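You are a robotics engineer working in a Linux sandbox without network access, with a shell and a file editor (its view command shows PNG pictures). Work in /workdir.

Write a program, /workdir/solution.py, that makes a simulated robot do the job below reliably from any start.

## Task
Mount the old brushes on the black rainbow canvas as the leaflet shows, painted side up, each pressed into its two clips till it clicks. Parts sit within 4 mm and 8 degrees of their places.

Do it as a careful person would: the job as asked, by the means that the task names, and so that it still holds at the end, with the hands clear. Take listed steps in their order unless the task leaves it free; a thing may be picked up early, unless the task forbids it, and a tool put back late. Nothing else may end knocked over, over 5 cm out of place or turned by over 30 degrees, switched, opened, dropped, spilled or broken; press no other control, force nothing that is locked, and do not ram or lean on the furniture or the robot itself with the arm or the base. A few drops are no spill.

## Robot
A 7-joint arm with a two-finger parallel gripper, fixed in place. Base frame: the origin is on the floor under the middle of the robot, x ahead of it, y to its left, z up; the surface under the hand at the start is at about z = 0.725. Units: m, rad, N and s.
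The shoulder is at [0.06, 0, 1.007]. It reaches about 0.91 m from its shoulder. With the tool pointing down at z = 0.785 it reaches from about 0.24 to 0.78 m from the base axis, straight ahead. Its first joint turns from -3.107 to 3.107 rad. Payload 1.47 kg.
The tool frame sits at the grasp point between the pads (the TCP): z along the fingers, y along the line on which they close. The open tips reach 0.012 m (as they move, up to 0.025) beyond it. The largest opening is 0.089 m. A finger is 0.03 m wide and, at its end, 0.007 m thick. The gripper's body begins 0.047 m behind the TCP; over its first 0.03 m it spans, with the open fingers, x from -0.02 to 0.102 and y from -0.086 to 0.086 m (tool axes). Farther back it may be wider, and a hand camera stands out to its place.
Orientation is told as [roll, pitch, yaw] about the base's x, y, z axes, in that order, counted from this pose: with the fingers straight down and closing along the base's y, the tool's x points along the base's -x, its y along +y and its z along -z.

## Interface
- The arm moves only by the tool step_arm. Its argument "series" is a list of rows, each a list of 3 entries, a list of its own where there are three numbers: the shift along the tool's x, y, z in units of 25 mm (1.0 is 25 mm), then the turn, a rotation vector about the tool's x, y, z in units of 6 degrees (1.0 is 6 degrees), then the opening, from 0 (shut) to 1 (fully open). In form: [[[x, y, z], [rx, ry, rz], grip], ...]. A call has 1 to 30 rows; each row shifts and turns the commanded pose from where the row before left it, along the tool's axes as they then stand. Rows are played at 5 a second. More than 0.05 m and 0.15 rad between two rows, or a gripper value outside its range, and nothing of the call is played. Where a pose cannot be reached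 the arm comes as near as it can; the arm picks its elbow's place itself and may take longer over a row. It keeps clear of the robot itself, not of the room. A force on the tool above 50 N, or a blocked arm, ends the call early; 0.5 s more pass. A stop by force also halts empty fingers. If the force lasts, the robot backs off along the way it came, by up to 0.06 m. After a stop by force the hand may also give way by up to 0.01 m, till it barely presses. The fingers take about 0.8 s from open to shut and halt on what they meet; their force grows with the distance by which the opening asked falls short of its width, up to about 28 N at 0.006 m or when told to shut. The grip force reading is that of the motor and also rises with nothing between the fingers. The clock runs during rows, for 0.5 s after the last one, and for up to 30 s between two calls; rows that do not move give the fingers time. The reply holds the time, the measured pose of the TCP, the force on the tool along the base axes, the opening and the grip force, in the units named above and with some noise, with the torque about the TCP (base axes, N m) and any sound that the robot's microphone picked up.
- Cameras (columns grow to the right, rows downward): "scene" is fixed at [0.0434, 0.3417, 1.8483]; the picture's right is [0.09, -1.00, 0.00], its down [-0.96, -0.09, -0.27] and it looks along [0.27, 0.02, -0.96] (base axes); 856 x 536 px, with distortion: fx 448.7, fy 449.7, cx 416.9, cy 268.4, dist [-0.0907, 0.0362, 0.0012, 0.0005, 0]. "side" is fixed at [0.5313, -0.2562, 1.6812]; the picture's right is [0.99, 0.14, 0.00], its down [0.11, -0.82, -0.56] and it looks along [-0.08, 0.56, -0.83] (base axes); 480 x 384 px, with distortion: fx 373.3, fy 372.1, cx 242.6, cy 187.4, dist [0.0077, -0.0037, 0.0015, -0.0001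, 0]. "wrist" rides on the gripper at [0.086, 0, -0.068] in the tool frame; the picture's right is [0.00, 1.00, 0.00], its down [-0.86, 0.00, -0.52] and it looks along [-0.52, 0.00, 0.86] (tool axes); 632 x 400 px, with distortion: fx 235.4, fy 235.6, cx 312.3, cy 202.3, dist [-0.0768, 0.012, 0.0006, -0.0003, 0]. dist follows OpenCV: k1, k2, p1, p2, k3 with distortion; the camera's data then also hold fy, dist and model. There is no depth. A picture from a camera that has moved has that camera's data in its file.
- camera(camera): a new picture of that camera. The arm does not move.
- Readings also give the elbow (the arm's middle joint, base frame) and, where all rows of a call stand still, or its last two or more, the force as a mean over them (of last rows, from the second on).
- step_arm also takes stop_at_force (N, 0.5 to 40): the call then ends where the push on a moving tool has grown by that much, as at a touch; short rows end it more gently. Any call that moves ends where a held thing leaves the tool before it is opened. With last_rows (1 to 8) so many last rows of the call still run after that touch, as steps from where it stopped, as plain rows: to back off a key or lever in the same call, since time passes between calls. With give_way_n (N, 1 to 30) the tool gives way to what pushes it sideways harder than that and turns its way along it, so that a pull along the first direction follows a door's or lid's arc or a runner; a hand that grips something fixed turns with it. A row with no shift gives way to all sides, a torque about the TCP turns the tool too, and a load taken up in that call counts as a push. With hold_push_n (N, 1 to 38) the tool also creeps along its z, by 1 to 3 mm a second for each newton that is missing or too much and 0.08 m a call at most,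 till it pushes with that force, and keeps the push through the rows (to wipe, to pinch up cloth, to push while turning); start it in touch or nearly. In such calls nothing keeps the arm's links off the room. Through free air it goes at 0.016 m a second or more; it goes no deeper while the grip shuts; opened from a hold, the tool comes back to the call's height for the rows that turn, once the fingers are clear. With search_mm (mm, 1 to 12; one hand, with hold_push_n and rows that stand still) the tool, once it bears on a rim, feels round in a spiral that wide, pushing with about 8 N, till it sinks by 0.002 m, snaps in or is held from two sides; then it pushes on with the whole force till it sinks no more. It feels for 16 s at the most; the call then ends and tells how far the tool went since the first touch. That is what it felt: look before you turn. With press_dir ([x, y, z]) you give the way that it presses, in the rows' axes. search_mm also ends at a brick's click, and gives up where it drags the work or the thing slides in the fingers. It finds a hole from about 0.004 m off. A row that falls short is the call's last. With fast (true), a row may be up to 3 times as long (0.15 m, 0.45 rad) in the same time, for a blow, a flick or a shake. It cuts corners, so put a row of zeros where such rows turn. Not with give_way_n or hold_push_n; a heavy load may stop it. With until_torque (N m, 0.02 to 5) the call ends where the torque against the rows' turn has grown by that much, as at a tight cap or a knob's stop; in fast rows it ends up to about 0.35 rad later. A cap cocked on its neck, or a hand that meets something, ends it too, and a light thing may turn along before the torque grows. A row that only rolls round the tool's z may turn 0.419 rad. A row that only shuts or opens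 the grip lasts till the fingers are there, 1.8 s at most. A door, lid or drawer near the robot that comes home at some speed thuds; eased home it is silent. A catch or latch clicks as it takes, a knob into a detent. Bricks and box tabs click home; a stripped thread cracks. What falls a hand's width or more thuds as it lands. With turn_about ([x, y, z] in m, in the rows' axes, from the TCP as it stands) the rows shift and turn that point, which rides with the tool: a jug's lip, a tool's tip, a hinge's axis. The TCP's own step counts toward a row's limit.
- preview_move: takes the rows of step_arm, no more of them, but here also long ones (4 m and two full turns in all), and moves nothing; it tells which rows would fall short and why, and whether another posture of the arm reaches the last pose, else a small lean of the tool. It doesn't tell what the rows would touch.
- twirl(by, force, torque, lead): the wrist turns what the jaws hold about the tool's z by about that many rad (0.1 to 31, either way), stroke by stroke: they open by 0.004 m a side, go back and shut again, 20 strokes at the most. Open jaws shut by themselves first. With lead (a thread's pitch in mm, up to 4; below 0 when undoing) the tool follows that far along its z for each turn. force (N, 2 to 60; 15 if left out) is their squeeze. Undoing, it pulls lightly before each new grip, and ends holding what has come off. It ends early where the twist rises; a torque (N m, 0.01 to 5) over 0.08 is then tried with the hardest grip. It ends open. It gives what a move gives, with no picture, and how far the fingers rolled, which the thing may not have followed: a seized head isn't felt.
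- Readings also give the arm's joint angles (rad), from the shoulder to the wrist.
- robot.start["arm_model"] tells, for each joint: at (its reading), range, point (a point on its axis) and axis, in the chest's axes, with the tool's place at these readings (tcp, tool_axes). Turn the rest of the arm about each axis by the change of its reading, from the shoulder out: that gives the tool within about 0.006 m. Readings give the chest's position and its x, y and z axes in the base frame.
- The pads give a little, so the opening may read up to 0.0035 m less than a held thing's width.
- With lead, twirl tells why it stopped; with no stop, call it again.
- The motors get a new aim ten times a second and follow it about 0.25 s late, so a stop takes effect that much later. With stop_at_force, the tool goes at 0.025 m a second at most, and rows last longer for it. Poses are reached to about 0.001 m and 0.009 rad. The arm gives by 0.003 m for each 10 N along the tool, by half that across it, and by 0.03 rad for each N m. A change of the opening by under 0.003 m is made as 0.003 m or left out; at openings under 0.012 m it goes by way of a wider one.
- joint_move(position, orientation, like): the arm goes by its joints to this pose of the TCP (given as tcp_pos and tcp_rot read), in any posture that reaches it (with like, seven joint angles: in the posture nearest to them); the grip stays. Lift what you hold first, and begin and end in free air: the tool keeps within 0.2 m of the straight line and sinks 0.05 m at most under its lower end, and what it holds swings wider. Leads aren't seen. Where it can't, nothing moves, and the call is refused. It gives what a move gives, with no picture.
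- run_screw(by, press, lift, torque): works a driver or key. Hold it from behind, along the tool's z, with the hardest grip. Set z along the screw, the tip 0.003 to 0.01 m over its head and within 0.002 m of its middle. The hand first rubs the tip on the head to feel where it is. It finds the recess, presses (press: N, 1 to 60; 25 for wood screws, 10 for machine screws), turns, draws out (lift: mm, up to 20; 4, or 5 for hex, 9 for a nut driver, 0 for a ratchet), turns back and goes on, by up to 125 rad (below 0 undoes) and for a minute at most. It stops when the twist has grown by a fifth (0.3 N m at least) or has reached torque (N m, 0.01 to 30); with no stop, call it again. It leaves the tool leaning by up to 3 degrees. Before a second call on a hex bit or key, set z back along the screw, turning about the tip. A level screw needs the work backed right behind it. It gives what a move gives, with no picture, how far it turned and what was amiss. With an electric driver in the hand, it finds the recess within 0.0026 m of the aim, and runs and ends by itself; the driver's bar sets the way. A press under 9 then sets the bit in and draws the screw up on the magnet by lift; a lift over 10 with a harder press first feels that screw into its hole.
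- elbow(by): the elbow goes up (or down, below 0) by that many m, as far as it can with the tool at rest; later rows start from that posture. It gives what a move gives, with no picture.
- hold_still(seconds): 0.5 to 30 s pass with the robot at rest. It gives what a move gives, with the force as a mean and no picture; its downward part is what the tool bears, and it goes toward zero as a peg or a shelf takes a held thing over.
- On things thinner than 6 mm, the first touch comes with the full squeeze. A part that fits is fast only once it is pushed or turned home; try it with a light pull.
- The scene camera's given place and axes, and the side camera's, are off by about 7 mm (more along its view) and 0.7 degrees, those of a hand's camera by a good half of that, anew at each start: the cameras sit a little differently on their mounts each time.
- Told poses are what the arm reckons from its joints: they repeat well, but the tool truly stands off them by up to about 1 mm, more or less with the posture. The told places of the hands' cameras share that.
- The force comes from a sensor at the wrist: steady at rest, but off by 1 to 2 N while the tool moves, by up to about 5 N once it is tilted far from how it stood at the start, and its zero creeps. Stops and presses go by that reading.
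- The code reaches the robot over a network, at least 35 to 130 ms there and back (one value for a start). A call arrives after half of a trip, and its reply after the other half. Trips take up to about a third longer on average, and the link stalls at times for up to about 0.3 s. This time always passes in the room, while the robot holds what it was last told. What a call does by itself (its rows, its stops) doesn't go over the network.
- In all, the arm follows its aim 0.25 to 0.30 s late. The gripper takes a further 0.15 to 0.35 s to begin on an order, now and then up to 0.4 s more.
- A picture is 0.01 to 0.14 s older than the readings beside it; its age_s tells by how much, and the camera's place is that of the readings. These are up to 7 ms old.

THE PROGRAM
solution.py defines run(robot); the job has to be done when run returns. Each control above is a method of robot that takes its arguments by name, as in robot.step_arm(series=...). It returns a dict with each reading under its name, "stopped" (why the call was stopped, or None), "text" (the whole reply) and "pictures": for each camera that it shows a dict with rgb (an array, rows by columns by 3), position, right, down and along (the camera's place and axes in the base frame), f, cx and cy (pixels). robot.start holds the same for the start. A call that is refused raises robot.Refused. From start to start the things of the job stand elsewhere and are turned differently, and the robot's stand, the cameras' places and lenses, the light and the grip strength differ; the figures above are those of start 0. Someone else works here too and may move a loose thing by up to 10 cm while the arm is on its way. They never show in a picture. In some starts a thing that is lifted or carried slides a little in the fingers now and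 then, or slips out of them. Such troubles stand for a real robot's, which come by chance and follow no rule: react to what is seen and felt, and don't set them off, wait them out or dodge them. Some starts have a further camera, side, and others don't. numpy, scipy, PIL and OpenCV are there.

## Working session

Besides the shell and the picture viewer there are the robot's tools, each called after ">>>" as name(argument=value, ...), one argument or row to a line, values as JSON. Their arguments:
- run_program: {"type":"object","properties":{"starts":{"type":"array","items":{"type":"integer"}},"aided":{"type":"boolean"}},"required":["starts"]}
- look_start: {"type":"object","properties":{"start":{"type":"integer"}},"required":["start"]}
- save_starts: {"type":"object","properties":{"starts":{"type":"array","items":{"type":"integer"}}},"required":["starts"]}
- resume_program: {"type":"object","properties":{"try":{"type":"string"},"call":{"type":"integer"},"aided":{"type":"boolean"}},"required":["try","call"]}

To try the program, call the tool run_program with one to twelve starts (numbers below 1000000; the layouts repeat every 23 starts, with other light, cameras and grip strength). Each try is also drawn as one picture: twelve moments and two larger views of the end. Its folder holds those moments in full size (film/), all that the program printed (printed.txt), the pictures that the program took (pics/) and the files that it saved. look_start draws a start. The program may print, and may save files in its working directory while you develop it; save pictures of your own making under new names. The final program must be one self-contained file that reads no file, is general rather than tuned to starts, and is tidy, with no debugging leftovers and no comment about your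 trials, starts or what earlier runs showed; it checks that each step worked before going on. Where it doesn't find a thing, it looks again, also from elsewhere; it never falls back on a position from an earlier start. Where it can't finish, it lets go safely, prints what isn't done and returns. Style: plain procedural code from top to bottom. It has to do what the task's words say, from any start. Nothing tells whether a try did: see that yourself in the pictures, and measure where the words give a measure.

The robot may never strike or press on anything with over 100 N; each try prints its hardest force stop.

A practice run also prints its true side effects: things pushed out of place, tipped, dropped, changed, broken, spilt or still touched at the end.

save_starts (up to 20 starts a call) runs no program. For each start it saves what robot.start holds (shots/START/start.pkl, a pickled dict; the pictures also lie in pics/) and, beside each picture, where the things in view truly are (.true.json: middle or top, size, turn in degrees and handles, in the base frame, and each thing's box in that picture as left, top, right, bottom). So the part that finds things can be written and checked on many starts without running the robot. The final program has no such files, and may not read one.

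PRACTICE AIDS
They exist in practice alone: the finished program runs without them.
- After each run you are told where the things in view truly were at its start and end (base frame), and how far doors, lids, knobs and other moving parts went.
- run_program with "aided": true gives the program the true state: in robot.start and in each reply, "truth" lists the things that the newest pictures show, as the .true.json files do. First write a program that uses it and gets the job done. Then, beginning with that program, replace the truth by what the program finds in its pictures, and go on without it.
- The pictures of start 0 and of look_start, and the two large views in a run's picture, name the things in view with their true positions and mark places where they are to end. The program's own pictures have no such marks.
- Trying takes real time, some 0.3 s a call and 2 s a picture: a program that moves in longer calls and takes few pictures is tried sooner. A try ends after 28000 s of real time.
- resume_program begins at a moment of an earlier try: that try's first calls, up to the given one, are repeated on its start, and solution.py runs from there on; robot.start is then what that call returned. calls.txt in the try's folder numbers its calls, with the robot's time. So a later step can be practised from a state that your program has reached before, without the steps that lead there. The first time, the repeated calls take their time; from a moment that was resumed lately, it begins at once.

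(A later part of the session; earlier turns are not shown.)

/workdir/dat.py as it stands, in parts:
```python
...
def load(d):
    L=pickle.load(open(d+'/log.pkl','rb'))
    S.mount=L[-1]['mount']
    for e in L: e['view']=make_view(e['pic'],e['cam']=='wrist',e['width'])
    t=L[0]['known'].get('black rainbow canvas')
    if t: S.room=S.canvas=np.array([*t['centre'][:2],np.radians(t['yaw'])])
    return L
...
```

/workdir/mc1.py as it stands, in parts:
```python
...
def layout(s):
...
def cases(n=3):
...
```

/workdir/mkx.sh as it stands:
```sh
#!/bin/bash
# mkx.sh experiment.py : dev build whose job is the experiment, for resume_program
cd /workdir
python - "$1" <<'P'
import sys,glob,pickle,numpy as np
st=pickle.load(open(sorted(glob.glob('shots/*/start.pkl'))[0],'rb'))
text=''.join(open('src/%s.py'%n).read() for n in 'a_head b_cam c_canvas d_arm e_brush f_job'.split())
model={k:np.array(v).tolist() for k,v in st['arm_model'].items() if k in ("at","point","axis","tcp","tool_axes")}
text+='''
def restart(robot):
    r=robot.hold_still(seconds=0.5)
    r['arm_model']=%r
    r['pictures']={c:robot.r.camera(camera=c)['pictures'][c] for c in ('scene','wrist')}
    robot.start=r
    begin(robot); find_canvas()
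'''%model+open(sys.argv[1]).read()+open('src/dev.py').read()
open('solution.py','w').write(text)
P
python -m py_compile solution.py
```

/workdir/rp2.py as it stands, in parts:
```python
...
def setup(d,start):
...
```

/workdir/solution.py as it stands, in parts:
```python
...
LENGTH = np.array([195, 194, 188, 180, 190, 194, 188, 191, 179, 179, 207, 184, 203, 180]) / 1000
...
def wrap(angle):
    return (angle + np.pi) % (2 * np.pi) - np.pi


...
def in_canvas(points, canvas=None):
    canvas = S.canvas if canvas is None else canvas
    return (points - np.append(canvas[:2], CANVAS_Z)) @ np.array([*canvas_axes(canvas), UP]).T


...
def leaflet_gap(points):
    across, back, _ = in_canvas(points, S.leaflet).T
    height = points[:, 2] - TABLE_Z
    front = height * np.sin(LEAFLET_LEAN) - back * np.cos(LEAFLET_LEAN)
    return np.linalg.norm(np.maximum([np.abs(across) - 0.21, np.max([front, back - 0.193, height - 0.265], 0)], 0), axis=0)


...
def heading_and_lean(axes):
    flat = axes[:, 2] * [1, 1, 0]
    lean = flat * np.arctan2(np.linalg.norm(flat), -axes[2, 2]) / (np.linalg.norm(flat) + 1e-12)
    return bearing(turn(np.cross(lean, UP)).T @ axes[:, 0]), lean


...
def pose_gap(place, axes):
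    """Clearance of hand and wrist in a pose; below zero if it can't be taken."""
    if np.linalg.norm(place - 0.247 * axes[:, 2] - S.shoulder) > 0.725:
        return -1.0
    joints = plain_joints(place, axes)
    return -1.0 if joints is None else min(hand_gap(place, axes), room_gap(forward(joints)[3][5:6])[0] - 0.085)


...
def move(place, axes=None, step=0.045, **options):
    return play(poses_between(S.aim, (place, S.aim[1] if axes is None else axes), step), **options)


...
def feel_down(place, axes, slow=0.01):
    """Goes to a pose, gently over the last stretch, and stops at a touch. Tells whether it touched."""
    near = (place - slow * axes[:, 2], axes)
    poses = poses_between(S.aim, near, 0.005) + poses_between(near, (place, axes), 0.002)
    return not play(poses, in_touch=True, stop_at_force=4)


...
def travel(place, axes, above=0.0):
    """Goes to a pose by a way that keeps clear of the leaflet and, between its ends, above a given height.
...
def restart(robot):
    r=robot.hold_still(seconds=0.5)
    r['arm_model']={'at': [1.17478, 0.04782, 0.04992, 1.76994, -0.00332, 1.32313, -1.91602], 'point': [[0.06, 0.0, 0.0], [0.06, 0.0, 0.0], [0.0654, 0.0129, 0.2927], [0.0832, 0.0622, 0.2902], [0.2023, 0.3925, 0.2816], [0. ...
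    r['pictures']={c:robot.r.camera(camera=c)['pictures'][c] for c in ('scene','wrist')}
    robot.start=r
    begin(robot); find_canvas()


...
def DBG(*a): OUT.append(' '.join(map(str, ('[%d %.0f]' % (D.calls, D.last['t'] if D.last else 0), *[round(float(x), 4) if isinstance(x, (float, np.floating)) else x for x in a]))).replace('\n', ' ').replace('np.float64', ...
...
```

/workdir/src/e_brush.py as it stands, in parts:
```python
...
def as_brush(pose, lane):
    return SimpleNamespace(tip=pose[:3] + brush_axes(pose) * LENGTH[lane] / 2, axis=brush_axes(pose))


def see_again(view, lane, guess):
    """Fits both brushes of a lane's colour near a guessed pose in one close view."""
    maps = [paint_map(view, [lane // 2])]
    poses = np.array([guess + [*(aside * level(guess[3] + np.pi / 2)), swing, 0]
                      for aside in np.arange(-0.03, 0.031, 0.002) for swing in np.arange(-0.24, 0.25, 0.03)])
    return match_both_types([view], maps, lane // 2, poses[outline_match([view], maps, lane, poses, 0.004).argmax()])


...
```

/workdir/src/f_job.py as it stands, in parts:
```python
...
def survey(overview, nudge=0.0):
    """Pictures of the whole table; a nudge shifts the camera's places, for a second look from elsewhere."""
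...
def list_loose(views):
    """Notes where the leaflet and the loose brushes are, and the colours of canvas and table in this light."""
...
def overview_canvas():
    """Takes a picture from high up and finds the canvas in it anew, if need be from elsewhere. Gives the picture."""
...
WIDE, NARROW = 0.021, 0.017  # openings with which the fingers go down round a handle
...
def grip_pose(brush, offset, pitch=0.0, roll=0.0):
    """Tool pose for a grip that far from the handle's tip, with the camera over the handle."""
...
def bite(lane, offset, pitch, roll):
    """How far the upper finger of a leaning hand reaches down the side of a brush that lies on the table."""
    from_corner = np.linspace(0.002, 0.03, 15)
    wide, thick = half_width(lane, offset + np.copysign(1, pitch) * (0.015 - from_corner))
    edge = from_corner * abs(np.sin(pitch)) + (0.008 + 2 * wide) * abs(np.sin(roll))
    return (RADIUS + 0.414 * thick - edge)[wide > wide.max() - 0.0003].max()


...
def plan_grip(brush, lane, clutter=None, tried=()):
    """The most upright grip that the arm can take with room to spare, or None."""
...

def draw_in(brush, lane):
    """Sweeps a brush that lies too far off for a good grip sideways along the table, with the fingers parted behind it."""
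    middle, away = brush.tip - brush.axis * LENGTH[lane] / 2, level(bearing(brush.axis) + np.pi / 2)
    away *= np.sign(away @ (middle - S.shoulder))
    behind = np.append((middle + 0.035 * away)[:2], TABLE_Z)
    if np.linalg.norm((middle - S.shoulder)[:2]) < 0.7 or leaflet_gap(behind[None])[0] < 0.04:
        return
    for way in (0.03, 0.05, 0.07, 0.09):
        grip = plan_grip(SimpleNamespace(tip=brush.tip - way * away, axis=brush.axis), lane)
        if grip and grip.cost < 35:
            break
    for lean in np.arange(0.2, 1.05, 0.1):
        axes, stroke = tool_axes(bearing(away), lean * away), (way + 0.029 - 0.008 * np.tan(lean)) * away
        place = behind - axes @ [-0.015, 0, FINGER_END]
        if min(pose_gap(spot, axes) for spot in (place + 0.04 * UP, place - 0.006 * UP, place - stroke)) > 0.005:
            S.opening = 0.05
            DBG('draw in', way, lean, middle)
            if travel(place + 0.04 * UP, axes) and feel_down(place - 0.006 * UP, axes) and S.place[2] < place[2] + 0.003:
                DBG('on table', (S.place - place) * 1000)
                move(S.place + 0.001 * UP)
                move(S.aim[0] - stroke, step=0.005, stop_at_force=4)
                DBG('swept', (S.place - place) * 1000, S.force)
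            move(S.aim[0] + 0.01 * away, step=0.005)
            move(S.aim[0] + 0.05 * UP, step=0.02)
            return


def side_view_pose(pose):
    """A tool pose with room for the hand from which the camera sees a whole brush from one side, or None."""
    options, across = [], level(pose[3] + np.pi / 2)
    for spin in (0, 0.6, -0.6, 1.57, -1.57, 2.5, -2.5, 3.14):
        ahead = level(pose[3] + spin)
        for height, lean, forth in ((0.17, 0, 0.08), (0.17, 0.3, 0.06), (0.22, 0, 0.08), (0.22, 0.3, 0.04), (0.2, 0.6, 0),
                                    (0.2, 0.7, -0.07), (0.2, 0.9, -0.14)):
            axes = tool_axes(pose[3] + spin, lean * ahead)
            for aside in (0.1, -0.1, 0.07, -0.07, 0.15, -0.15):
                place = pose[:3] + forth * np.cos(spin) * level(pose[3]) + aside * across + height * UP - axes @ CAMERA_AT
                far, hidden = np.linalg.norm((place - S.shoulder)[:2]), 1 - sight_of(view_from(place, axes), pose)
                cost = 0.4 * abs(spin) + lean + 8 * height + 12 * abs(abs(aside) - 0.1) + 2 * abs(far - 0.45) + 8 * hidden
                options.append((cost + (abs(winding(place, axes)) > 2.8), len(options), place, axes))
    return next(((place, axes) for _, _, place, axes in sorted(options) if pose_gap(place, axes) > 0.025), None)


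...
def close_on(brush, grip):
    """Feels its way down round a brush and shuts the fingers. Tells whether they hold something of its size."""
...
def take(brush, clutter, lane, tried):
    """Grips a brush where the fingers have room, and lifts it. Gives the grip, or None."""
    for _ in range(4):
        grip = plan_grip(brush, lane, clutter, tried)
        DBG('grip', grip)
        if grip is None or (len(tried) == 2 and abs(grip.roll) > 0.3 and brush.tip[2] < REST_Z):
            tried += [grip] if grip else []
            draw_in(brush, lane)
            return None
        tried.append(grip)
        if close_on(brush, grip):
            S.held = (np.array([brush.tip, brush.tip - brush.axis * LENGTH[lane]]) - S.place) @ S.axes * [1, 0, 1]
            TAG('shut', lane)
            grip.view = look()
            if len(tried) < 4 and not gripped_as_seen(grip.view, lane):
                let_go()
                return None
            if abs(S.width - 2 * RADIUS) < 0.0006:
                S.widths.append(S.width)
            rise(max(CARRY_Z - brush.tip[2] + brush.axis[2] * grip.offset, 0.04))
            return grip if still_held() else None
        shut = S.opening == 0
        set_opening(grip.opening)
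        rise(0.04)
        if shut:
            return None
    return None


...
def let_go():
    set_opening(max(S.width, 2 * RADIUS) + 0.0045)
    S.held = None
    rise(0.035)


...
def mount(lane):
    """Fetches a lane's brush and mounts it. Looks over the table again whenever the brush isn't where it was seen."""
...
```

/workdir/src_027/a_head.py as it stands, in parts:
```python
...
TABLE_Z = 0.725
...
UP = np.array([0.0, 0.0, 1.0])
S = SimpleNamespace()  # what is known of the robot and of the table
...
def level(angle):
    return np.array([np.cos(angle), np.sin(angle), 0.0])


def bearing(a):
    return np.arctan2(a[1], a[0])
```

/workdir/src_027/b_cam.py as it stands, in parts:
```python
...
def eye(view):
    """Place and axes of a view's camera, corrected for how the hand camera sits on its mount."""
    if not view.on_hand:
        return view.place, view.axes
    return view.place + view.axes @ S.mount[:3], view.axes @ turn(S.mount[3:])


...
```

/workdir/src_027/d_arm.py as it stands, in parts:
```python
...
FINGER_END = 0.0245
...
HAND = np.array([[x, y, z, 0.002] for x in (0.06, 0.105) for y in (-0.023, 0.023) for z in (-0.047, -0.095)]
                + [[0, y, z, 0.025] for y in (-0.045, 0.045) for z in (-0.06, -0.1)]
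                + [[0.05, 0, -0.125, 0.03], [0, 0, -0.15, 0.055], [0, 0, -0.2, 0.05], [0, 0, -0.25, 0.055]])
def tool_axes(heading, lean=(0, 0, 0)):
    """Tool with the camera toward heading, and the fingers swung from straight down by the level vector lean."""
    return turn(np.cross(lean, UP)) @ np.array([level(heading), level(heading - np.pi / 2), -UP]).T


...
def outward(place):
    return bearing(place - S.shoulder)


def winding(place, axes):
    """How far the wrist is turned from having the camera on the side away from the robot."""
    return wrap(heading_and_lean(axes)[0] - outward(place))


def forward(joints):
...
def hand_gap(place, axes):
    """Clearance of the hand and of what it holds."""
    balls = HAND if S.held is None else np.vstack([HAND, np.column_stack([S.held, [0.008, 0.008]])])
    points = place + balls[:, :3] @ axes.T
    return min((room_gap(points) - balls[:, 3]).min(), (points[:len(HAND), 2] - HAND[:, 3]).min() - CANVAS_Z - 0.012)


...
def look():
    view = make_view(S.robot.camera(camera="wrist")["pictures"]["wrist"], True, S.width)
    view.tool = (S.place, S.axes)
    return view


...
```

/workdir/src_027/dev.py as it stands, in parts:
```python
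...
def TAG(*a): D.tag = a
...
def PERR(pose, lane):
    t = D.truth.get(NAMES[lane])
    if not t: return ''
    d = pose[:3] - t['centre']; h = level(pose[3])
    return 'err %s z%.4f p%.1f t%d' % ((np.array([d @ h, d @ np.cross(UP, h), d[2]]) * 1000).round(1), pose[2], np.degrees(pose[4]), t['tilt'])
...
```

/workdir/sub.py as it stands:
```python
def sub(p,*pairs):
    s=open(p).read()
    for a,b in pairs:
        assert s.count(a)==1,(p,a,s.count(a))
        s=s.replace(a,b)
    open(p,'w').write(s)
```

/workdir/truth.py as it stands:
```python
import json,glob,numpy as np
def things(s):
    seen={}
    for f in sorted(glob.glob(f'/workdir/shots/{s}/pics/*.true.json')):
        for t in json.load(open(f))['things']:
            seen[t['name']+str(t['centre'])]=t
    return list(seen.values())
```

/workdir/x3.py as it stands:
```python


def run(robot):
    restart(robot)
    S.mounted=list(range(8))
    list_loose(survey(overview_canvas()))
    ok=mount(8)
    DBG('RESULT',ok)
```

```bash
cd /workdir && cat >> v50.py <<'E'
def raw(place, axes):
    joints, free = np.array([outward(place), 0.4, 0, 1.8, 0, 0.9, -winding(place, axes)]), [0, 1, 3, 4, 5, 6]
    for _ in range(60):
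        at, turned, joint_axes, points = forward(joints)
        error = np.append(place - at, 0.3 * cv2.Rodrigues(axes @ turned.T)[0])
        if np.linalg.norm(error) < 2e-4: return joints,_
        jacobian = np.vstack([np.cross(joint_axes, at - points).T, 0.3 * joint_axes.T])[:, free]
        change = jacobian.T @ np.linalg.solve(jacobian @ jacobian.T + 1e-5 * np.eye(6), error)
        joints[free] += change * min(1, 0.5 / np.abs(change).max())
    return None
print(np.degrees(bearing(away)),np.degrees(outward(behind)))
for hd in (0,np.pi/2,-np.pi/2,np.pi):
  for lean in np.arange(0.5, 1.05, 0.1):
    axes = tool_axes(bearing(away)+hd, lean * away)
    place = behind - axes @ [-0.015 if hd==0 else 0, 0, FINGER_END]
    print(round(hd,1),round(lean,1),raw(place,axes),raw(place-0.09*away,axes),round(hand_gap(place,axes),3))
print(S.model['at'],pickle.load(open(sorted(glob.glob('shots/*/start.pkl'))[0],'rb'))['arm_model']['range'])
E
python v50.py | tail -27; cat mc1.py
```

```text
1.0 [-1.0, -1.0, -1.0] 0.003 0.679
22.99999999999999 15.357117662081885
0 0.5 None (array([ 0.245,  1.177,  0.   ,  1.014,  0.169,  0.462, -0.289]), 4) -0.018
0 0.6 None (array([ 0.256,  1.128,  0.   ,  1.161,  0.312,  0.27 , -0.422]), 4) -0.006
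0 0.7 None (array([ 0.286,  1.112,  0.   ,  1.233,  0.643,  0.124, -0.728]), 5) 0.006
0 0.8 None (array([ 0.325,  1.124,  0.   ,  1.199,  1.222,  0.058, -1.275]), 8) 0.015
0 0.9 None (array([ 0.094,  1.196,  0.   ,  1.197, -1.089, -0.271,  0.878]), 8) 0.009
0 1.0 None (array([ 0.136,  1.2  ,  0.   ,  1.347, -0.537, -0.445,  0.348]), 7) 0.003
1.6 0.5 None (array([ 0.245,  1.129,  0.   ,  1.125,  0.194,  0.399, -1.888]), 4) -0.002
1.6 0.6 None (array([ 0.26 ,  1.099,  0.   ,  1.241,  0.372,  0.221, -2.052]), 4) -0.011
1.6 0.7 None (array([ 0.297,  1.099,  0.   ,  1.277,  0.778,  0.096, -2.426]), 5) -0.019
1.6 0.8 None None -0.028
1.6 0.9 None (array([ 0.114,  1.178,  0.   ,  1.32 , -0.775, -0.324, -1.005]), 8) -0.038
1.6 1.0 None (array([ 0.138,  1.211,  0.   ,  1.376, -0.495, -0.48 , -1.269]), 7) -0.047
-1.6 0.5 None (array([0.245, 1.129, 0.   , 1.125, 0.194, 0.399, 1.254]), 4) -0.002
-1.6 0.6 None (array([0.26 , 1.099, 0.   , 1.24 , 0.372, 0.221, 1.09 ]), 4) -0.011
-1.6 0.7 None (array([0.297, 1.099, 0.   , 1.277, 0.777, 0.096, 0.716]), 5) -0.019
-1.6 0.8 None None -0.028
-1.6 0.9 None (array([ 0.114,  1.178,  0.   ,  1.32 , -0.774, -0.324,  2.136]), 8) -0.038
-1.6 1.0 None (array([ 0.138,  1.211,  0.   ,  1.376, -0.494, -0.48 ,  1.872]), 7) -0.047
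3.1 0.5 None (array([0.245, 1.13 , 0.   , 1.125, 0.194, 0.399, 2.824]), 4) -0.02
3.1 0.6 None (array([0.26 , 1.099, 0.   , 1.24 , 0.372, 0.221, 2.661]), 4) -0.032
3.1 0.7 None (array([0.297, 1.099, 0.   , 1.277, 0.777, 0.097, 2.287]), 5) -0.045
3.1 0.8 None None -0.058
3.1 0.9 None (array([ 0.114,  1.178,  0.   ,  1.319, -0.775, -0.323,  3.708]), 8) -0.07
3.1 1.0 None (array([ 0.138,  1.211,  0.   ,  1.376, -0.495, -0.48 ,  3.443]), 7) -0.082
[ 1.175  0.048  0.05   1.77  -0.003  1.323 -1.916] [[-3.05433, 3.05433], [-2.02458, 2.05949], [-3.05433, 3.05433], [-0.05236, 3.15905], [-3.05433, 3.05433], [-1.65806, 3.10669], [-3.05433, 3.05433]]
import pickle,sys
from solution import *
from truth import things
rng=np.random.default_rng(1);np.set_printoptions(precision=2,suppress=True,linewidth=200)
NAMES = [('flat ' if HEAD_WIDTH[i] else 'pointed ') + COLOURS[i // 2] + ' brush' for i in range(14)]
def layout(s):
    st=pickle.load(open(f'shots/{s}/start.pkl','rb'))
    S.model = {key: np.array(st["arm_model"][key], float) for key in ("at", "point", "axis", "tcp", "tool_axes")}
    S.model["axis"] /= np.linalg.norm(S.model["axis"], axis=1, keepdims=True)
    S.chest = np.array(st["chest position"], float); S.shoulder = S.chest + S.model["point"][1];S.held=None
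    T={t['name']:t for t in things(s)}
    c=T['black rainbow canvas'];S.canvas=S.room=np.array([*c['centre'][:2],np.radians(c['yaw'])])
    l=T.get('brush picture leaflet')
    S.leaflet=np.append(on_canvas(0,0.18)[:2],S.canvas[2]) if l is None else np.append((np.array(l['centre'])-0.095*level(np.radians(l['yaw']+90)))[:2],np.radians(l['yaw']))
    return T
def cases(n=3):
    for s in range(23):
        T=layout(s)
        for lane,name in enumerate(NAMES):
            if name not in T: continue
            for k in range(n):
                t=T[name];c=np.array(t['centre'])+rng.uniform(0.05,0.1)*level(rng.uniform(0,7));c[2]=0.731
                a=level(np.radians(t['yaw']+90+rng.uniform(-12,12)))
                pts=c+np.outer(np.linspace(-0.09,0.09,7),a);u,v,_=in_canvas(pts).T
                if ((np.abs(u)<0.212)&(np.abs(v)<0.136)).any() or leaflet_gap(pts).min()<0.01 or v.min()<-0.2 or v.max()>0.37 or np.abs(u).max()>0.56: continue
                yield s,lane,SimpleNamespace(tip=c+a*LENGTH[lane]/2,axis=a),c
if __name__=='__main__':
    n=bad=poor=0
    for s,lane,b,c in cases():
        n+=1;g=plan_grip(b,lane)
        if g is None or g.cost>45:
            bad+=g is None;poor+=g is not None
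            away=level(bearing(b.axis)+np.pi/2);away*=np.sign(away@(c-S.shoulder));res=[]
            for d in (0.03,0.06):
                g2=plan_grip(SimpleNamespace(tip=b.tip-d*away,axis=b.axis),lane);res.append(g2 and round(float(g2.cost)))
            print(s,lane,in_canvas(c)[:2],'r %.3f'%np.linalg.norm((c-S.shoulder)[:2]),'ang %.0f'%np.degrees(wrap(bearing(b.axis)-outward(c))),'gap %.2f'%leaflet_gap(c[None])[0],g and (round(float(g.cost)),round(np.degrees(g.pitch)),round(np.degrees(g.roll))),res,flush=True)
    print(n,bad,poor)
```

```bash
cd /workdir && cat > v51.py <<'E'
from rp2 import *
np.set_printoptions(precision=3,suppress=True)
V=setup('runs/027_start142',142)
def raw(place, axes):
    joints, free = np.array([outward(place), 0.4, 0, 1.8, 0, 0.9, -winding(place, axes)]), [0, 1, 3, 4, 5, 6]
    for _ in range(80):
        at, turned, joint_axes, points = forward(joints)
        error = np.append(place - at, 0.3 * cv2.Rodrigues(axes @ turned.T)[0])
        if np.linalg.norm(error) < 2e-4: return joints
        jacobian = np.vstack([np.cross(joint_axes, at - points).T, 0.3 * joint_axes.T])[:, free]
        change = jacobian.T @ np.linalg.solve(jacobian @ jacobian.T + 1e-5 * np.eye(6), error)
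        joints[free] += change * min(1, 0.3 / np.abs(change).max())
    return None
away=level(0.26)
for lean in np.arange(0.0,1.25,0.1):
    axes=tool_axes(0.26,lean*away);last=None;l62=None
    for r in np.arange(0.7,0.96,0.002):
        tip=S.shoulder*[1,1,0]+r*away+TABLE_Z*UP
        place=tip-axes@[-0.015,0,FINGER_END]
        j=raw(place,axes)
        if j is None: break
        last=(round(r,3),j)
        if j[3]>0.62: l62=last
    need=0.006/np.tan((np.pi/2-lean)/2)
    print(round(lean,1),last,l62,'need %.3f'%need, 'floor %.3f'%(((place+HAND[:,:3]@axes.T)[:,2]-HAND[:,3]).min()-TABLE_Z))
E
python v51.py; timeout 550 python mc1.py | tail -60
```

```text
0.0 (np.float64(0.71), array([0.26 , 1.397, 0.   , 0.423, 0.   , 1.321, 0.   ])) (np.float64(0.704), array([0.26 , 1.264, 0.   , 0.669, 0.   , 1.208, 0.   ])) need 0.006 floor 0.059
0.1 (np.float64(0.736), array([0.26 , 1.379, 0.   , 0.478, 0.   , 1.184, 0.   ])) (np.float64(0.732), array([0.26 , 1.294, 0.   , 0.635, 0.   , 1.112, 0.   ])) need 0.007 floor 0.061
0.2 (np.float64(0.762), array([0.26 , 1.416, 0.   , 0.44 , 0.   , 1.086, 0.   ])) (np.float64(0.758), array([0.26 , 1.317, 0.   , 0.623, 0.   , 1.002, 0.   ])) need 0.007 floor 0.061
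0.3 (np.float64(0.786), array([0.26 , 1.43 , 0.   , 0.448, 0.   , 0.963, 0.   ])) (np.float64(0.782), array([0.26 , 1.335, 0.   , 0.625, 0.   , 0.881, 0.   ])) need 0.008 floor 0.060
0.4 (np.float64(0.808), array([0.26 , 1.442, 0.   , 0.47 , 0.   , 0.83 , 0.   ])) (np.float64(0.804), array([0.26 , 1.355, 0.   , 0.632, 0.   , 0.755, 0.   ])) need 0.009 floor 0.059
0.5 (np.float64(0.828), array([0.26 , 1.467, 0.   , 0.473, 0.   , 0.702, 0.   ])) (np.float64(0.824), array([0.26 , 1.381, 0.   , 0.633, 0.   , 0.628, 0.   ])) need 0.010 floor 0.056
0.6 (np.float64(0.846), array([0.26 , 1.538, 0.   , 0.397, 0.   , 0.606, 0.   ])) (np.float64(0.84), array([0.26 , 1.393, 0.   , 0.667, 0.   , 0.481, 0.   ])) need 0.011 floor 0.053
0.7 (np.float64(0.86), array([0.26 , 1.53 , 0.   , 0.474, 0.   , 0.438, 0.   ])) (np.float64(0.856), array([0.26 , 1.445, 0.   , 0.632, 0.   , 0.364, 0.   ])) need 0.013 floor 0.049
0.8 (np.float64(0.87), array([ 0.26 ,  1.532,  0.   ,  0.538, -0.   ,  0.272,  0.   ])) (np.float64(0.866), array([ 0.26 ,  1.468,  0.   ,  0.657, -0.   ,  0.216,  0.   ])) need 0.015 floor 0.045
0.9 (np.float64(0.878), array([ 0.26 ,  1.584,  0.   ,  0.512, -0.   ,  0.145,  0.   ])) (np.float64(0.874), array([ 0.26 ,  1.513,  0.   ,  0.647, -0.   ,  0.082,  0.   ])) need 0.017 floor 0.039
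1.0 (np.float64(0.882), array([ 0.26 ,  1.636,  0.   ,  0.492, -0.   ,  0.014,  0.   ])) (np.float64(0.878), array([ 0.26 ,  1.56 ,  0.   ,  0.636, -0.001, -0.054,  0.001])) need 0.020 floor 0.033
1.1 (np.float64(0.882), array([ 0.26 ,  1.689,  0.   ,  0.474,  0.001, -0.121, -0.001])) (np.float64(0.878), array([ 0.26 ,  1.61 ,  0.   ,  0.624,  0.   , -0.192, -0.   ])) need 0.025 floor 0.027
1.2 (np.float64(0.876), array([ 0.26 ,  1.7  ,  0.   ,  0.536,  0.   , -0.295, -0.   ])) (np.float64(0.872), array([ 0.26 ,  1.638,  0.   ,  0.655,  0.   , -0.352, -0.   ])) need 0.032 floor 0.020
0 5 [-0.38  0.21] r 0.811 ang 72 gap 0.17 (49, 6, -20) [18, 8]
0 10 [0.31 0.26] r 0.825 ang 92 gap 0.10 None [53, 26]
0 12 [-0.42  0.24] r 0.856 ang 58 gap 0.21 (92, 12, -24) [45, 26]
0 12 [-0.35  0.26] r 0.842 ang 65 gap 0.14 (79, 12, -22) [37, 18]
1 4 [0.44 0.24] r 0.801 ang 1 gap 0.23 None [None, None]
2 10 [0.43 0.26] r 0.851 ang 136 gap 0.22 (65, -18, -16) [41, 25]
4 4 [0.41 0.23] r 0.826 ang -51 gap 0.24 (51, 6, 18) [29, 17]
4 8 [0.43 0.31] r 0.902 ang -67 gap 0.26 None [None, None]
5 5 [-0.34  0.29] r 0.818 ang 77 gap 0.13 (68, 12, -22) [25, 9]
6 4 [0.39 0.28] r 0.833 ang -53 gap 0.18 (62, 6, 20) [34, 22]
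8 4 [0.38 0.34] r 0.871 ang -49 gap 0.17 None [None, 51]
9 4 [0.41 0.33] r 0.882 ang -65 gap 0.20 None [None, 62]
11 8 [0.37 0.26] r 0.827 ang -88 gap 0.16 None [35, 12]
11 8 [0.44 0.24] r 0.837 ang -72 gap 0.23 None [49, 18]
11 8 [0.44 0.23] r 0.826 ang -86 gap 0.23 None [35, 12]
11 12 [-0.35  0.26] r 0.837 ang 65 gap 0.14 (66, 12, -20) [37, 15]
13 4 [0.38 0.24] r 0.847 ang -83 gap 0.17 None [66, 25]
13 4 [0.31 0.23] r 0.818 ang -82 gap 0.10 (66, 12, 22) [25, 9]
13 4 [0.42 0.18] r 0.821 ang -68 gap 0.21 (55, 12, 18) [23, 12]
13 5 [-0.41  0.26] r 0.891 ang -124 gap 0.20 None [None, 73]
13 5 [-0.33  0.28] r 0.877 ang -128 gap 0.12 None [None, 54]
13 12 [-0.41  0.21] r 0.847 ang 40 gap 0.20 (55, 12, -18) [29, 24]
15 1 [-0.45  0.24] r 0.846 ang 44 gap 0.24 (55, 12, -18) [32, 24]
16 4 [0.4  0.25] r 0.852 ang -62 gap 0.19 None [62, 29]
16 10 [0.35 0.27] r 0.830 ang 110 gap 0.14 None [47, 17]
18 12 [-0.47  0.23] r 0.854 ang 112 gap 0.26 None [57, 27]
19 5 [-0.39  0.23] r 0.817 ang 17 gap 0.19 None [51, 34]
19 5 [-0.39  0.29] r 0.868 ang 7 gap 0.18 None [None, None]
19 5 [-0.37  0.29] r 0.855 ang 20 gap 0.16 None [None, None]
19 11 [0.33 0.29] r 0.825 ang -63 gap 0.12 None [32, 12]
692 18 12
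```

```bash
cd /workdir && python - <<'E'
import re
s=open('src/f_job.py').read()
a=s.index('def draw_in'); b=s.index('def side_view_pose')
new='''def drag_in(brush, lane, away):
    """Grips a far-off brush wherever the fingers reach it and pulls it along the table. Tells whether they did reach it."""
    grips = [(abs(pitch) + 2 * abs(roll), offset, pitch, roll) for offset in np.arange(0.02, LENGTH[lane] - 0.055, 0.015)
             for pitch in np.radians(np.arange(-36, 37, 6)) for roll in np.radians(np.arange(-20, 21, 5))]
    for _, offset, pitch, roll in sorted(grip for grip in grips if bite(lane, *grip[1:]) > 0.003):
        place, axes = grip_pose(brush, offset, pitch, roll)
        if all(pose_gap(spot, axes) > 0.005 for spot in (place, place - 0.03 * axes[:, 2], place - 0.06 * away)):
            DBG('drag in', offset, pitch, roll)
            if close_on(brush, SimpleNamespace(offset=offset, pitch=pitch, roll=roll, aside=0.0, opening=WIDE)):
                move(place + 0.002 * UP, step=0.002)
                move(S.aim[0] - 0.06 * away, step=0.005, stop_at_force=4)
                DBG('dragged', (S.place - place) * 1000, S.force)
            let_go()
            return True
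    return False


def sweep_in(brush, lane, away):
    """Reaches over a far-off brush that lies crosswise, and sweeps it along the table with the parted fingers."""
    slant = np.arcsin(away @ brush.axis)
    for shift, lean in [(shift, lean) for shift in np.arange(0, 0.07, 0.01) for lean in np.arange(0.3, 0.81, 0.05)]:
        behind = 0.025 * abs(np.tan(slant)) + (0.006 + 0.008 * lean) / np.cos(slant)
        edge = brush.tip - brush.axis * (LENGTH[lane] / 2 + np.copysign(shift, slant)) + behind * away
        poses = [(np.append((edge - way * away)[:2], TABLE_Z + 0.003) - axes @ [-0.015, 0, FINGER_END], axes)
                 for way, share in ((0, 1), (0.085, 0.6)) for axes in [tool_axes(outward(edge), share * lean * away)]]
        (place, axes), end = poses
        if all(pose_gap(*pose) > 0.005 for pose in poses + [(place + 0.03 * UP - 0.01 * away, axes)]):
            S.opening = 0.036
            DBG('sweep in', shift, lean, slant)
            if travel(place + 0.03 * UP - 0.01 * away, axes) and move(place + 0.012 * UP, step=0.005):
                feel_down(place, axes)
                DBG('behind', (S.place - place) * 1000, S.force, S.joints)
                move(*end, step=0.005, stop_at_force=4)
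                DBG('swept', (S.place - end[0]) * 1000, S.force, S.joints)
                move(S.aim[0] + 0.005 * away + 0.05 * UP, step=0.02)
            return


def draw_in(brush, lane):
    """Brings a brush that lies too far off for a good grip nearer to the robot."""
    middle = brush.tip - brush.axis * LENGTH[lane] / 2
    away = level(outward(middle))
    if (middle - S.shoulder) @ away > 0.7 and leaflet_gap(middle[None])[0] > 0.06:
        crosswise = abs(away @ brush.axis)
        if (crosswise < 0.4 or not drag_in(brush, lane, away)) and crosswise < 0.8:
            sweep_in(brush, lane, away)


'''
s=s[:a]+new+s[b:]
s=s.replace('''            tried += [grip] if grip else []
            draw_in(brush, lane)
            return None
        tried.append(grip)
''','''            tried += [grip] if grip else []
            draw_in(brush, lane)
            return None
        tried.append(grip)
''')
open('src/f_job.py','w').write(s)
E
python clean.py
cat > mc2.py <<'E'
import solution
from mc1 import *
import time
log=[]
solution.close_on=lambda b,g:(log.append(('drag',round(g.offset,3),round(np.degrees(g.pitch)),round(np.degrees(g.roll)))),False)[1]
solution.let_go=lambda:None
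solution.travel=lambda p,a,*k:(log.append(('sweep',round(np.linalg.norm(heading_and_lean(a)[1]),2))),False)[1]
def one(s,lane,b,c):
    log.clear();t=time.time();draw_in(b,lane)
    print(s,lane,in_canvas(c)[:2],'r %.3f'%np.linalg.norm((c-S.shoulder)[:2]),'ang %.0f'%np.degrees(wrap(bearing(b.axis)-outward(c))),log,round(time.time()-t,1),flush=True)
layout(4);c=np.array([0.882,0.221,0.731]);a=level(np.radians(-67));one(4,8,SimpleNamespace(tip=c+a*LENGTH[8]/2,axis=a),c)
for s,lane,b,c in cases():
    if np.linalg.norm((c-S.shoulder)[:2])>0.79 and plan_grip(b,lane) is None: one(s,lane,b,c)
E
python mc2.py
```

```text
undefined set()
S set only set() S never set set()
1482 lines; longest 125 over 130: 0
4 8 [0.33 0.31] r 0.851 ang -82 [] 0.1
0 10 [0.31 0.26] r 0.825 ang 92 [('sweep', np.float64(0.6))] 0.0
1 4 [0.44 0.24] r 0.801 ang 1 [('drag', np.float64(0.125), 12, 0)] 0.0
4 8 [0.43 0.31] r 0.902 ang -67 [] 0.0
8 4 [0.38 0.34] r 0.871 ang -49 [] 0.2
9 4 [0.41 0.33] r 0.882 ang -65 [] 0.1
11 8 [0.37 0.26] r 0.827 ang -88 [('sweep', np.float64(0.6))] 0.0
11 8 [0.44 0.24] r 0.837 ang -72 [('sweep', np.float64(0.7))] 0.0
11 8 [0.44 0.23] r 0.826 ang -86 [('sweep', np.float64(0.6))] 0.0
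13 4 [0.38 0.24] r 0.847 ang -83 [('sweep', np.float64(0.75))] 0.0
13 5 [-0.41  0.26] r 0.891 ang -124 [] 0.1
13 5 [-0.33  0.28] r 0.877 ang -128 [] 0.2
16 4 [0.4  0.25] r 0.852 ang -62 [('sweep', np.float64(0.7))] 0.2
16 10 [0.35 0.27] r 0.830 ang 110 [('sweep', np.float64(0.7))] 0.0
18 12 [-0.47  0.23] r 0.854 ang 112 [('sweep', np.float64(0.75))] 0.1
19 5 [-0.39  0.23] r 0.817 ang 17 [('drag', np.float64(0.125), 18, 0)] 0.0
19 5 [-0.39  0.29] r 0.868 ang 7 [('drag', np.float64(0.125), 30, 0)] 0.1
19 5 [-0.37  0.29] r 0.855 ang 20 [('drag', np.float64(0.125), 30, 0)] 0.1
19 11 [0.33 0.29] r 0.825 ang -63 [('sweep', np.float64(0.7))] 0.1
```

```bash
cd /workdir && cat > v52.py <<'E'
from mc1 import *
np.set_printoptions(precision=3,suppress=True)
def raw(place, axes):
    joints, free = np.array([outward(place), 0.4, 0, 1.8, 0, 0.9, -winding(place, axes)]), [0, 1, 3, 4, 5, 6]
    for _ in range(80):
        at, turned, joint_axes, points = forward(joints)
        error = np.append(place - at, 0.3 * cv2.Rodrigues(axes @ turned.T)[0])
        if np.linalg.norm(error) < 2e-4: return joints,_
        jacobian = np.vstack([np.cross(joint_axes, at - points).T, 0.3 * joint_axes.T])[:, free]
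        change = jacobian.T @ np.linalg.solve(jacobian @ jacobian.T + 1e-5 * np.eye(6), error)
        joints[free] += change * min(1, 0.3 / np.abs(change).max())
    return None
layout(4);c=np.array([0.882,0.221,0.731]);a=level(np.radians(-67));lane=8;brush=SimpleNamespace(tip=c+a*LENGTH[8]/2,axis=a)
away=level(outward(c));slant = np.arcsin(away @ brush.axis)
for shift in (0,0.03,0.06):
  for lean in (0.7,0.75,0.8,0.85):
        behind = 0.025 * abs(np.tan(slant)) + (0.006 + 0.008 * lean) / np.cos(slant)
        edge = brush.tip - brush.axis * (LENGTH[lane] / 2 + np.copysign(shift, slant)) + behind * away
        poses = [(np.append((edge - way * away)[:2], TABLE_Z + 0.003) - axes @ [-0.015, 0, FINGER_END], axes)
                 for way, share in ((0, 1), (0.085, 0.6)) for axes in [tool_axes(outward(edge), share * lean * away)]]
        (place, axes), end = poses
        print(shift,lean,np.linalg.norm((edge-S.shoulder)[:2]).round(4),[round(float(pose_gap(*p)),3) for p in poses+[(place + 0.03 * UP - 0.01 * away, axes)]],raw(place,axes),raw(place + 0.03 * UP - 0.01 * away,axes))
E
python v52.py
```

```text
0 0.7 0.8664 [-1.0, 0.031, 0.036] None (array([ 0.263,  1.341,  0.   ,  0.73 , -0.   ,  0.37 ,  0.   ]), 6)
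0 0.75 0.8668 [-1.0, 0.031, 0.042] (array([ 0.263,  1.563,  0.   ,  0.437, -0.   ,  0.392,  0.   ]), 8) (array([ 0.263,  1.306,  0.   ,  0.831, -0.   ,  0.255,  0.   ]), 6)
0 0.8 0.8672 [0.018, 0.03, -1.0] (array([ 0.263,  1.471,  0.   ,  0.642, -0.   ,  0.228,  0.   ]), 7) (array([ 0.263,  1.288,  0.   ,  0.901, -0.   ,  0.153,  0.   ]), 6)
0 0.85 0.8676 [-1.0, 0.029, -1.0] (array([ 0.263,  1.447,  0.   ,  0.725, -0.   ,  0.119,  0.   ]), 7) (array([ 0.263,  1.28 ,  0.   ,  0.953, -0.001,  0.058,  0.   ]), 6)
0.03 0.7 0.8627 [-1.0, 0.014, 0.025] None (array([ 0.3  ,  1.309,  0.   ,  0.79 , -0.07 ,  0.343,  0.06 ]), 6)
0.03 0.75 0.8631 [-1.0, 0.013, 0.03] (array([ 0.299,  1.471,  0.   ,  0.608, -0.079,  0.314,  0.067]), 7) (array([ 0.297,  1.281,  0.   ,  0.877, -0.099,  0.235,  0.087]), 6)
0.03 0.8 0.8635 [-1.0, 0.012, -1.0] (array([ 0.295,  1.431,  0.   ,  0.717, -0.118,  0.195,  0.103]), 7) (array([ 0.291,  1.266,  0.   ,  0.94 , -0.15 ,  0.137,  0.134]), 6)
0.03 0.85 0.8639 [-1.0, 0.01, -1.0] (array([ 0.287,  1.416,  0.   ,  0.78 , -0.188,  0.097,  0.169]), 7) (array([ 0.28 ,  1.262,  0.   ,  0.982, -0.257,  0.049,  0.233]), 6)
0.06 0.7 0.8601 [-1.0, -0.014, 0.008] (array([ 0.339,  1.528,  0.   ,  0.468, -0.112,  0.45 ,  0.09 ]), 7) (array([ 0.336,  1.29 ,  0.   ,  0.823, -0.145,  0.332,  0.124]), 6)
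0.06 0.75 0.8605 [0.004, -0.016, 0.006] (array([ 0.333,  1.44 ,  0.   ,  0.664, -0.167,  0.293,  0.143]), 7) (array([ 0.33 ,  1.266,  0.   ,  0.903, -0.204,  0.229,  0.178]), 6)
0.06 0.8 0.8609 [-1.0, -0.018, -1.0] (array([ 0.325,  1.409,  0.   ,  0.755, -0.247,  0.184,  0.217]), 6) (array([ 0.32 ,  1.253,  0.   ,  0.957, -0.303,  0.138,  0.27 ]), 6)
0.06 0.85 0.8614 [-1.0, -0.019, -1.0] (array([ 0.312,  1.4  ,  0.   ,  0.8  , -0.38 ,  0.099,  0.342]), 7) (array([ 0.302,  1.252,  0.   ,  0.985, -0.481,  0.062,  0.437]), 6)
```

```bash
cd /workdir && python - <<'E'
from sub import sub
sub('src/f_job.py',
('''for lean in np.arange(0.3, 0.81, 0.05)]:''','''for lean in np.arange(0.3, 0.81, 0.02)]:'''),
('''        poses = [(np.append((edge - way * away)[:2], TABLE_Z + 0.003) - axes @ [-0.015, 0, FINGER_END], axes)
                 for way, share in ((0, 1), (0.085, 0.6)) for axes in [tool_axes(outward(edge), share * lean * away)]]
        (place, axes), end = poses
        if all(pose_gap(*pose) > 0.005 for pose in poses + [(place + 0.03 * UP - 0.01 * away, axes)]):
''','''        edge[2] = TABLE_Z + 0.003
        axes, end_axes = tool_axes(outward(edge), lean * away), tool_axes(outward(edge), 0.6 * lean * away)
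        place, end = edge - axes @ corner, edge - 0.085 * away - end_axes @ corner
        if min(pose_gap(place, axes), pose_gap(end, end_axes)) > 0.005:
'''),
('''    slant = np.arcsin(away @ brush.axis)
''','''    slant, corner = np.arcsin(away @ brush.axis), np.array([-0.015, 0, FINGER_END])
'''),
('''move(*end, step=0.005, stop_at_force=4)''','''move(end, end_axes, 0.005, stop_at_force=4)'''),
('''(S.place - end[0])''','''(S.place - end)'''))
E
python clean.py; python mc2.py; ./mkx.sh x3.py
```

```text
undefined set()
S set only set() S never set set()
1482 lines; longest 125 over 130: 0
4 8 [0.33 0.31] r 0.851 ang -82 [('sweep', np.float64(0.8))] 0.1
0 10 [0.31 0.26] r 0.825 ang 92 [('sweep', np.float64(0.58))] 0.0
1 4 [0.44 0.24] r 0.801 ang 1 [('drag', np.float64(0.125), 12, 0)] 0.0
4 8 [0.43 0.31] r 0.902 ang -67 [] 0.1
8 4 [0.38 0.34] r 0.871 ang -49 [] 0.4
9 4 [0.41 0.33] r 0.882 ang -65 [] 0.4
11 8 [0.37 0.26] r 0.827 ang -88 [('sweep', np.float64(0.58))] 0.0
11 8 [0.44 0.24] r 0.837 ang -72 [('sweep', np.float64(0.7))] 0.0
11 8 [0.44 0.23] r 0.826 ang -86 [('sweep', np.float64(0.58))] 0.0
13 4 [0.38 0.24] r 0.847 ang -83 [('sweep', np.float64(0.76))] 0.0
13 5 [-0.41  0.26] r 0.891 ang -124 [] 0.2
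13 5 [-0.33  0.28] r 0.877 ang -128 [] 0.3
16 4 [0.4  0.25] r 0.852 ang -62 [('sweep', np.float64(0.78))] 0.3
16 10 [0.35 0.27] r 0.830 ang 110 [('sweep', np.float64(0.66))] 0.0
18 12 [-0.47  0.23] r 0.854 ang 112 [('sweep', np.float64(0.8))] 0.2
19 5 [-0.39  0.23] r 0.817 ang 17 [('drag', np.float64(0.125), 18, 0)] 0.0
19 5 [-0.39  0.29] r 0.868 ang 7 [('drag', np.float64(0.125), 30, 0)] 0.1
19 5 [-0.37  0.29] r 0.855 ang 20 [('drag', np.float64(0.125), 30, 0)] 0.1
19 11 [0.33 0.29] r 0.825 ang -63 [('sweep', np.float64(0.66))] 0.1
```

>>> resume_program(
  try="027_start142",
  call=261,
  aided=true,
)

```text
start 142: the program ran to its end; ended at 581 s after 89 calls; force stops 0; side effects: none; picture: runs/032_start142/film.png
truly, at the start (base frame, m): black rainbow canvas middle [0.432, 0.256, 0.744], turned -47.0 degrees; flat green brush middle [0.138, 0.458, 0.749], turned 45.0 degrees; pointed green brush middle [0.206, 0.52, 0.749], turned 45.0 degrees; flat yellow brush middle [0.062, 0.451, 0.745], turned 44.0 degrees; pointed yellow brush middle [0.639, -0.011, 0.749], turned -139.0 degrees; pointed orange brush middle [0.782, 0.106, 0.749], turned -139.0 degrees; flat orange brush middle [0.269, 0.587, 0.749], turned 45.0 degrees; flat red brush middle [0.238, 0.553, 0.749], turned 45.0 degrees; pointed red brush middle [0.175, 0.486, 0.749], turned 45.0 degrees; flat pink brush middle [0.856, 0.144, 0.731], turned -150.0 degrees; pointed pink brush middle [0.535, -0.09, 0.731], turned 33.0 degrees; pointed purple brush middle [0.718, 0.039, 0.749], turned -139.0 degrees; flat purple brush middle [0.678, 0.015, 0.749], turned -139.0 degrees; pointed blue brush middle [0.328, 0.709, 0.731], turned -65.0 degrees; flat blue brush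 middle [0.64, -0.082, 0.746], turned 44.0 degrees; brush picture leaflet middle [0.599, 0.463, 0.858], turned -44.0 degrees
truly, at the end (base frame, m): black rainbow canvas middle [0.433, 0.259, 0.744], turned -48.0 degrees; flat green brush middle [0.315, 0.389, 0.757], turned -48.0 degrees; pointed green brush middle [0.331, 0.366, 0.757], turned -48.0 degrees; flat yellow brush middle [0.348, 0.345, 0.757], turned -48.0 degrees; pointed yellow brush middle [0.357, 0.317, 0.757], turned -48.0 degrees; pointed orange brush middle [0.38, 0.302, 0.757], turned -48.0 degrees; flat orange brush middle [0.401, 0.284, 0.757], turned -48.0 degrees; flat red brush middle [0.424, 0.268, 0.757], turned -48.0 degrees; pointed red brush middle [0.439, 0.245, 0.757], turned -48.0 degrees; flat pink brush middle [0.452, 0.221, 0.757], turned -48.0 degrees; pointed pink brush middle [0.535, -0.09, 0.731], turned 33.0 degrees; pointed purple brush middle [0.718, 0.039, 0.749], turned -139.0 degrees; flat purple brush middle [0.678, 0.015, 0.749], turned -139.0 degrees; pointed blue brush middle [0.328, 0.709, 0.731], turned -65.0 degrees; flat blue brush middle [0.64, -0.082, 0.746], turned 44.0 degrees; brush picture leaflet middle [0.599, 0.463, 0.858], turned -44.0 degrees
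```

```bash
cd /workdir && cut -c1-240 runs/032_start142/dbg.txt | grep -v "  press" | tail -n +7; cat runs/032_start142/printed.txt; sed -n 52,60p runs/027_start147/calls.txt; sed -n 100,106p runs/027_start141/calls.txt
```

```text
[33 466] loose 4:0.79/0.10 4:0.61/-0.03 5:0.88/0.26 5:0.86/-0.24 6:0.94/0.24 6:0.92/-0.13
[35 484]   > joint_move None [] [0.583, -0.339, 0.023, 2.143, 0.003, 1.337, -0.007]
[37 488] side 0.8925 0.0635 0.0954 err [-0.6 -0.2 -0.2] z0.7308 p0.0 t0
[37 488] sweep in 0.0 0.8 0.142
[40 496] behind [-0.113  0.525 -1.03 ] [ 0.7 -0.7 -0.2] [ 0.234  1.477  0.07   0.634 -0.131  0.236  0.066]
[41 500] swept [ 0.257  0.772 -0.658] [ 0.4 -0.4  0.2] [ 0.215  1.112  0.075  1.122 -0.131  0.435  0.077]
[44 505] MOVED flat pink brush [0.882, 0.221, 0.731] [0.807, 0.202, 0.731] -157.0 -167.0 ('side', 8)
[44 505] side 0.8198 -0.0925 -0.0337 err [-89.9 385.3  -1.9] z0.7291 p0.4 t0
[46 509] track [-0.097 -0.396 -0.079] 1.0 1.0
[58 528] leaflet [-0.031  0.166 -0.743] 0.8732 cast [0.041 0.068] [0.067 0.164]
[58 528] loose 4:0.76/0.14 4:0.61/-0.03 4:0.43/0.03 5:0.88/0.30 5:0.86/-0.28 6:0.95/0.29 6:0.92/-0.54
[60 542] side 0.8679 0.1019 0.1388 err [-2.  -0.3 -0.3] z0.7307 p0.2 t0
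[62 544] hover 0.8169 0.1471 err [-1.2 -1.2  0. ] z0.7310 p0.0 t0 0.9766
[62 544] grip (offset=(0.08310000000000001), aside=0, opening=0.017, blocked=(0.0), cost=(12.398620441584285), pitch=(0.0), roll=(0.20943951023931956))
[64 549]   > step_arm stopped in row 9: the force on the tool changed by as much as was aske ["stopped in row 9: the force on the tool changed by as much as was asked; the commanded pose now lies on the row's line, as far along as the tool 
[64 549] down short 0.8275 low 0.1473 err [-0.265  0.37  -0.828] [ 0.1 -0.2  0.8] [ 0.127  1.319  0.387  0.658 -0.443  1.005  1.752]
[66 552] shut 0.0129 [-0.8 -0.1  2.9] [ 0.272 -0.992  0.075]
[67 552]   truth in hand shut [ 1.223 -0.112  0.244] 0
[67 552] as seen 0.6828 0.6828 -2.0
[70 559]   truth in hand carry [0.358 0.287 0.387] 10
[70 559] track [ 0.41  -0.663  0.31 ] 0.8571 0.8601
[70 559]   likeness 0.9774 812
[73 564] laid 0 [-0.253 -0.71  -2.   ] [-1.5  1.1  4. ] 0.0129 [-0.489  0.513  0.963  2.243 -0.51   0.693  0.089]
[77 568]   truth in lane [ 0.453 -0.007  1.   ] 0.0 1
[79 572]   truth in lane [ 0.453 -0.007  1.   ] 0.0 1
[79 572] track [0.558 0.044 0.185] 1.0 0.9557
[79 572] inspect -5.0 0.5 0.956 0.0556
[86 580]   > step_arm None ['heard: snap'] [-0.412, 0.435, 0.92, 2.271, -0.569, 0.675, 0.185]
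[87 581] pressed True 22.5 [-0.3  0.5  0. ]
[87 581] RESULT True
[87 581] cpu 43.0111 pictures 30
52 100.0 s step_arm
53 100.1 s camera
54 101.6 s step_arm
55 102.7 s step_arm
56 104.4 s step_arm
57 107.2 s step_arm
58 107.3 s camera
59 110.4 s step_arm
60 110.5 s camera
100 156.5 s step_arm
101 156.6 s camera
102 159.3 s step_arm
103 159.4 s camera
104 161.4 s step_arm
105 161.5 s camera
106 164.5 s step_arm
```

```bash
cd /workdir && cat > x4.py <<'E'


def run(robot):
    restart(robot)
    S.mounted=list(range(8))
    list_loose(survey(overview_canvas()))
    lane=S.lane=12
    b=max([b for b in S.loose if b.colour==6],key=lambda b:-b.flatness)
    S.opening=0.0
    travel(*side_view_pose(b.fits[lane][0])); TAG('side',lane)
    pose=see_again(look(),lane,b.fits[lane][0])[lane][0]
    DBG(PERR(pose,lane))
    draw_in(as_brush(pose,lane),lane)
    list_loose(survey(overview_canvas()))
    ok=mount(12)
    DBG('RESULT',ok)
E
./mkx.sh x4.py
```

```text
(no output)
```

>>> resume_program(
  try="027_start142",
  call=261,
  aided=true,
)

```text
start 142: the program ran to its end; ended at 589 s after 94 calls; force stops 0; side effects: none; picture: runs/033_start142/film.png
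truly, at the start (base frame, m): black rainbow canvas middle [0.432, 0.256, 0.744], turned -47.0 degrees; flat green brush middle [0.138, 0.458, 0.749], turned 45.0 degrees; pointed green brush middle [0.206, 0.52, 0.749], turned 45.0 degrees; flat yellow brush middle [0.062, 0.451, 0.745], turned 44.0 degrees; pointed yellow brush middle [0.639, -0.011, 0.749], turned -139.0 degrees; pointed orange brush middle [0.782, 0.106, 0.749], turned -139.0 degrees; flat orange brush middle [0.269, 0.587, 0.749], turned 45.0 degrees; flat red brush middle [0.238, 0.553, 0.749], turned 45.0 degrees; pointed red brush middle [0.175, 0.486, 0.749], turned 45.0 degrees; flat pink brush middle [0.856, 0.144, 0.731], turned -150.0 degrees; pointed pink brush middle [0.535, -0.09, 0.731], turned 33.0 degrees; pointed purple brush middle [0.718, 0.039, 0.749], turned -139.0 degrees; flat purple brush middle [0.678, 0.015, 0.749], turned -139.0 degrees; pointed blue brush middle [0.328, 0.709, 0.731], turned -65.0 degrees; flat blue brush middle [0.64, -0.082, 0.746], turned 44.0 degrees; brush picture leaflet middle [0.599, 0.463, 0.858], turned -44.0 degrees
truly, at the end (base frame, m): black rainbow canvas middle [0.433, 0.259, 0.744], turned -48.0 degrees; flat green brush middle [0.315, 0.389, 0.757], turned -48.0 degrees; pointed green brush middle [0.33, 0.366, 0.757], turned -48.0 degrees; flat yellow brush middle [0.348, 0.345, 0.757], turned -48.0 degrees; pointed yellow brush middle [0.357, 0.317, 0.757], turned -48.0 degrees; pointed orange brush middle [0.38, 0.302, 0.757], turned -48.0 degrees; flat orange brush middle [0.4, 0.284, 0.757], turned -48.0 degrees; flat red brush middle [0.423, 0.268, 0.757], turned -48.0 degrees; pointed red brush middle [0.438, 0.245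, 0.757], turned -48.0 degrees; flat pink brush middle [0.882, 0.221, 0.731], turned -157.0 degrees; pointed pink brush middle [0.535, -0.09, 0.731], turned 33.0 degrees; pointed purple brush middle [0.718, 0.039, 0.749], turned -139.0 degrees; flat purple brush middle [0.678, 0.015, 0.749], turned -139.0 degrees; pointed blue brush middle [0.531, 0.148, 0.757], turned -48.0 degrees; flat blue brush middle [0.64, -0.082, 0.746], turned 44.0 degrees; brush rest middle [0.682, 0.01, 0.735], turned -49.0 degrees
```

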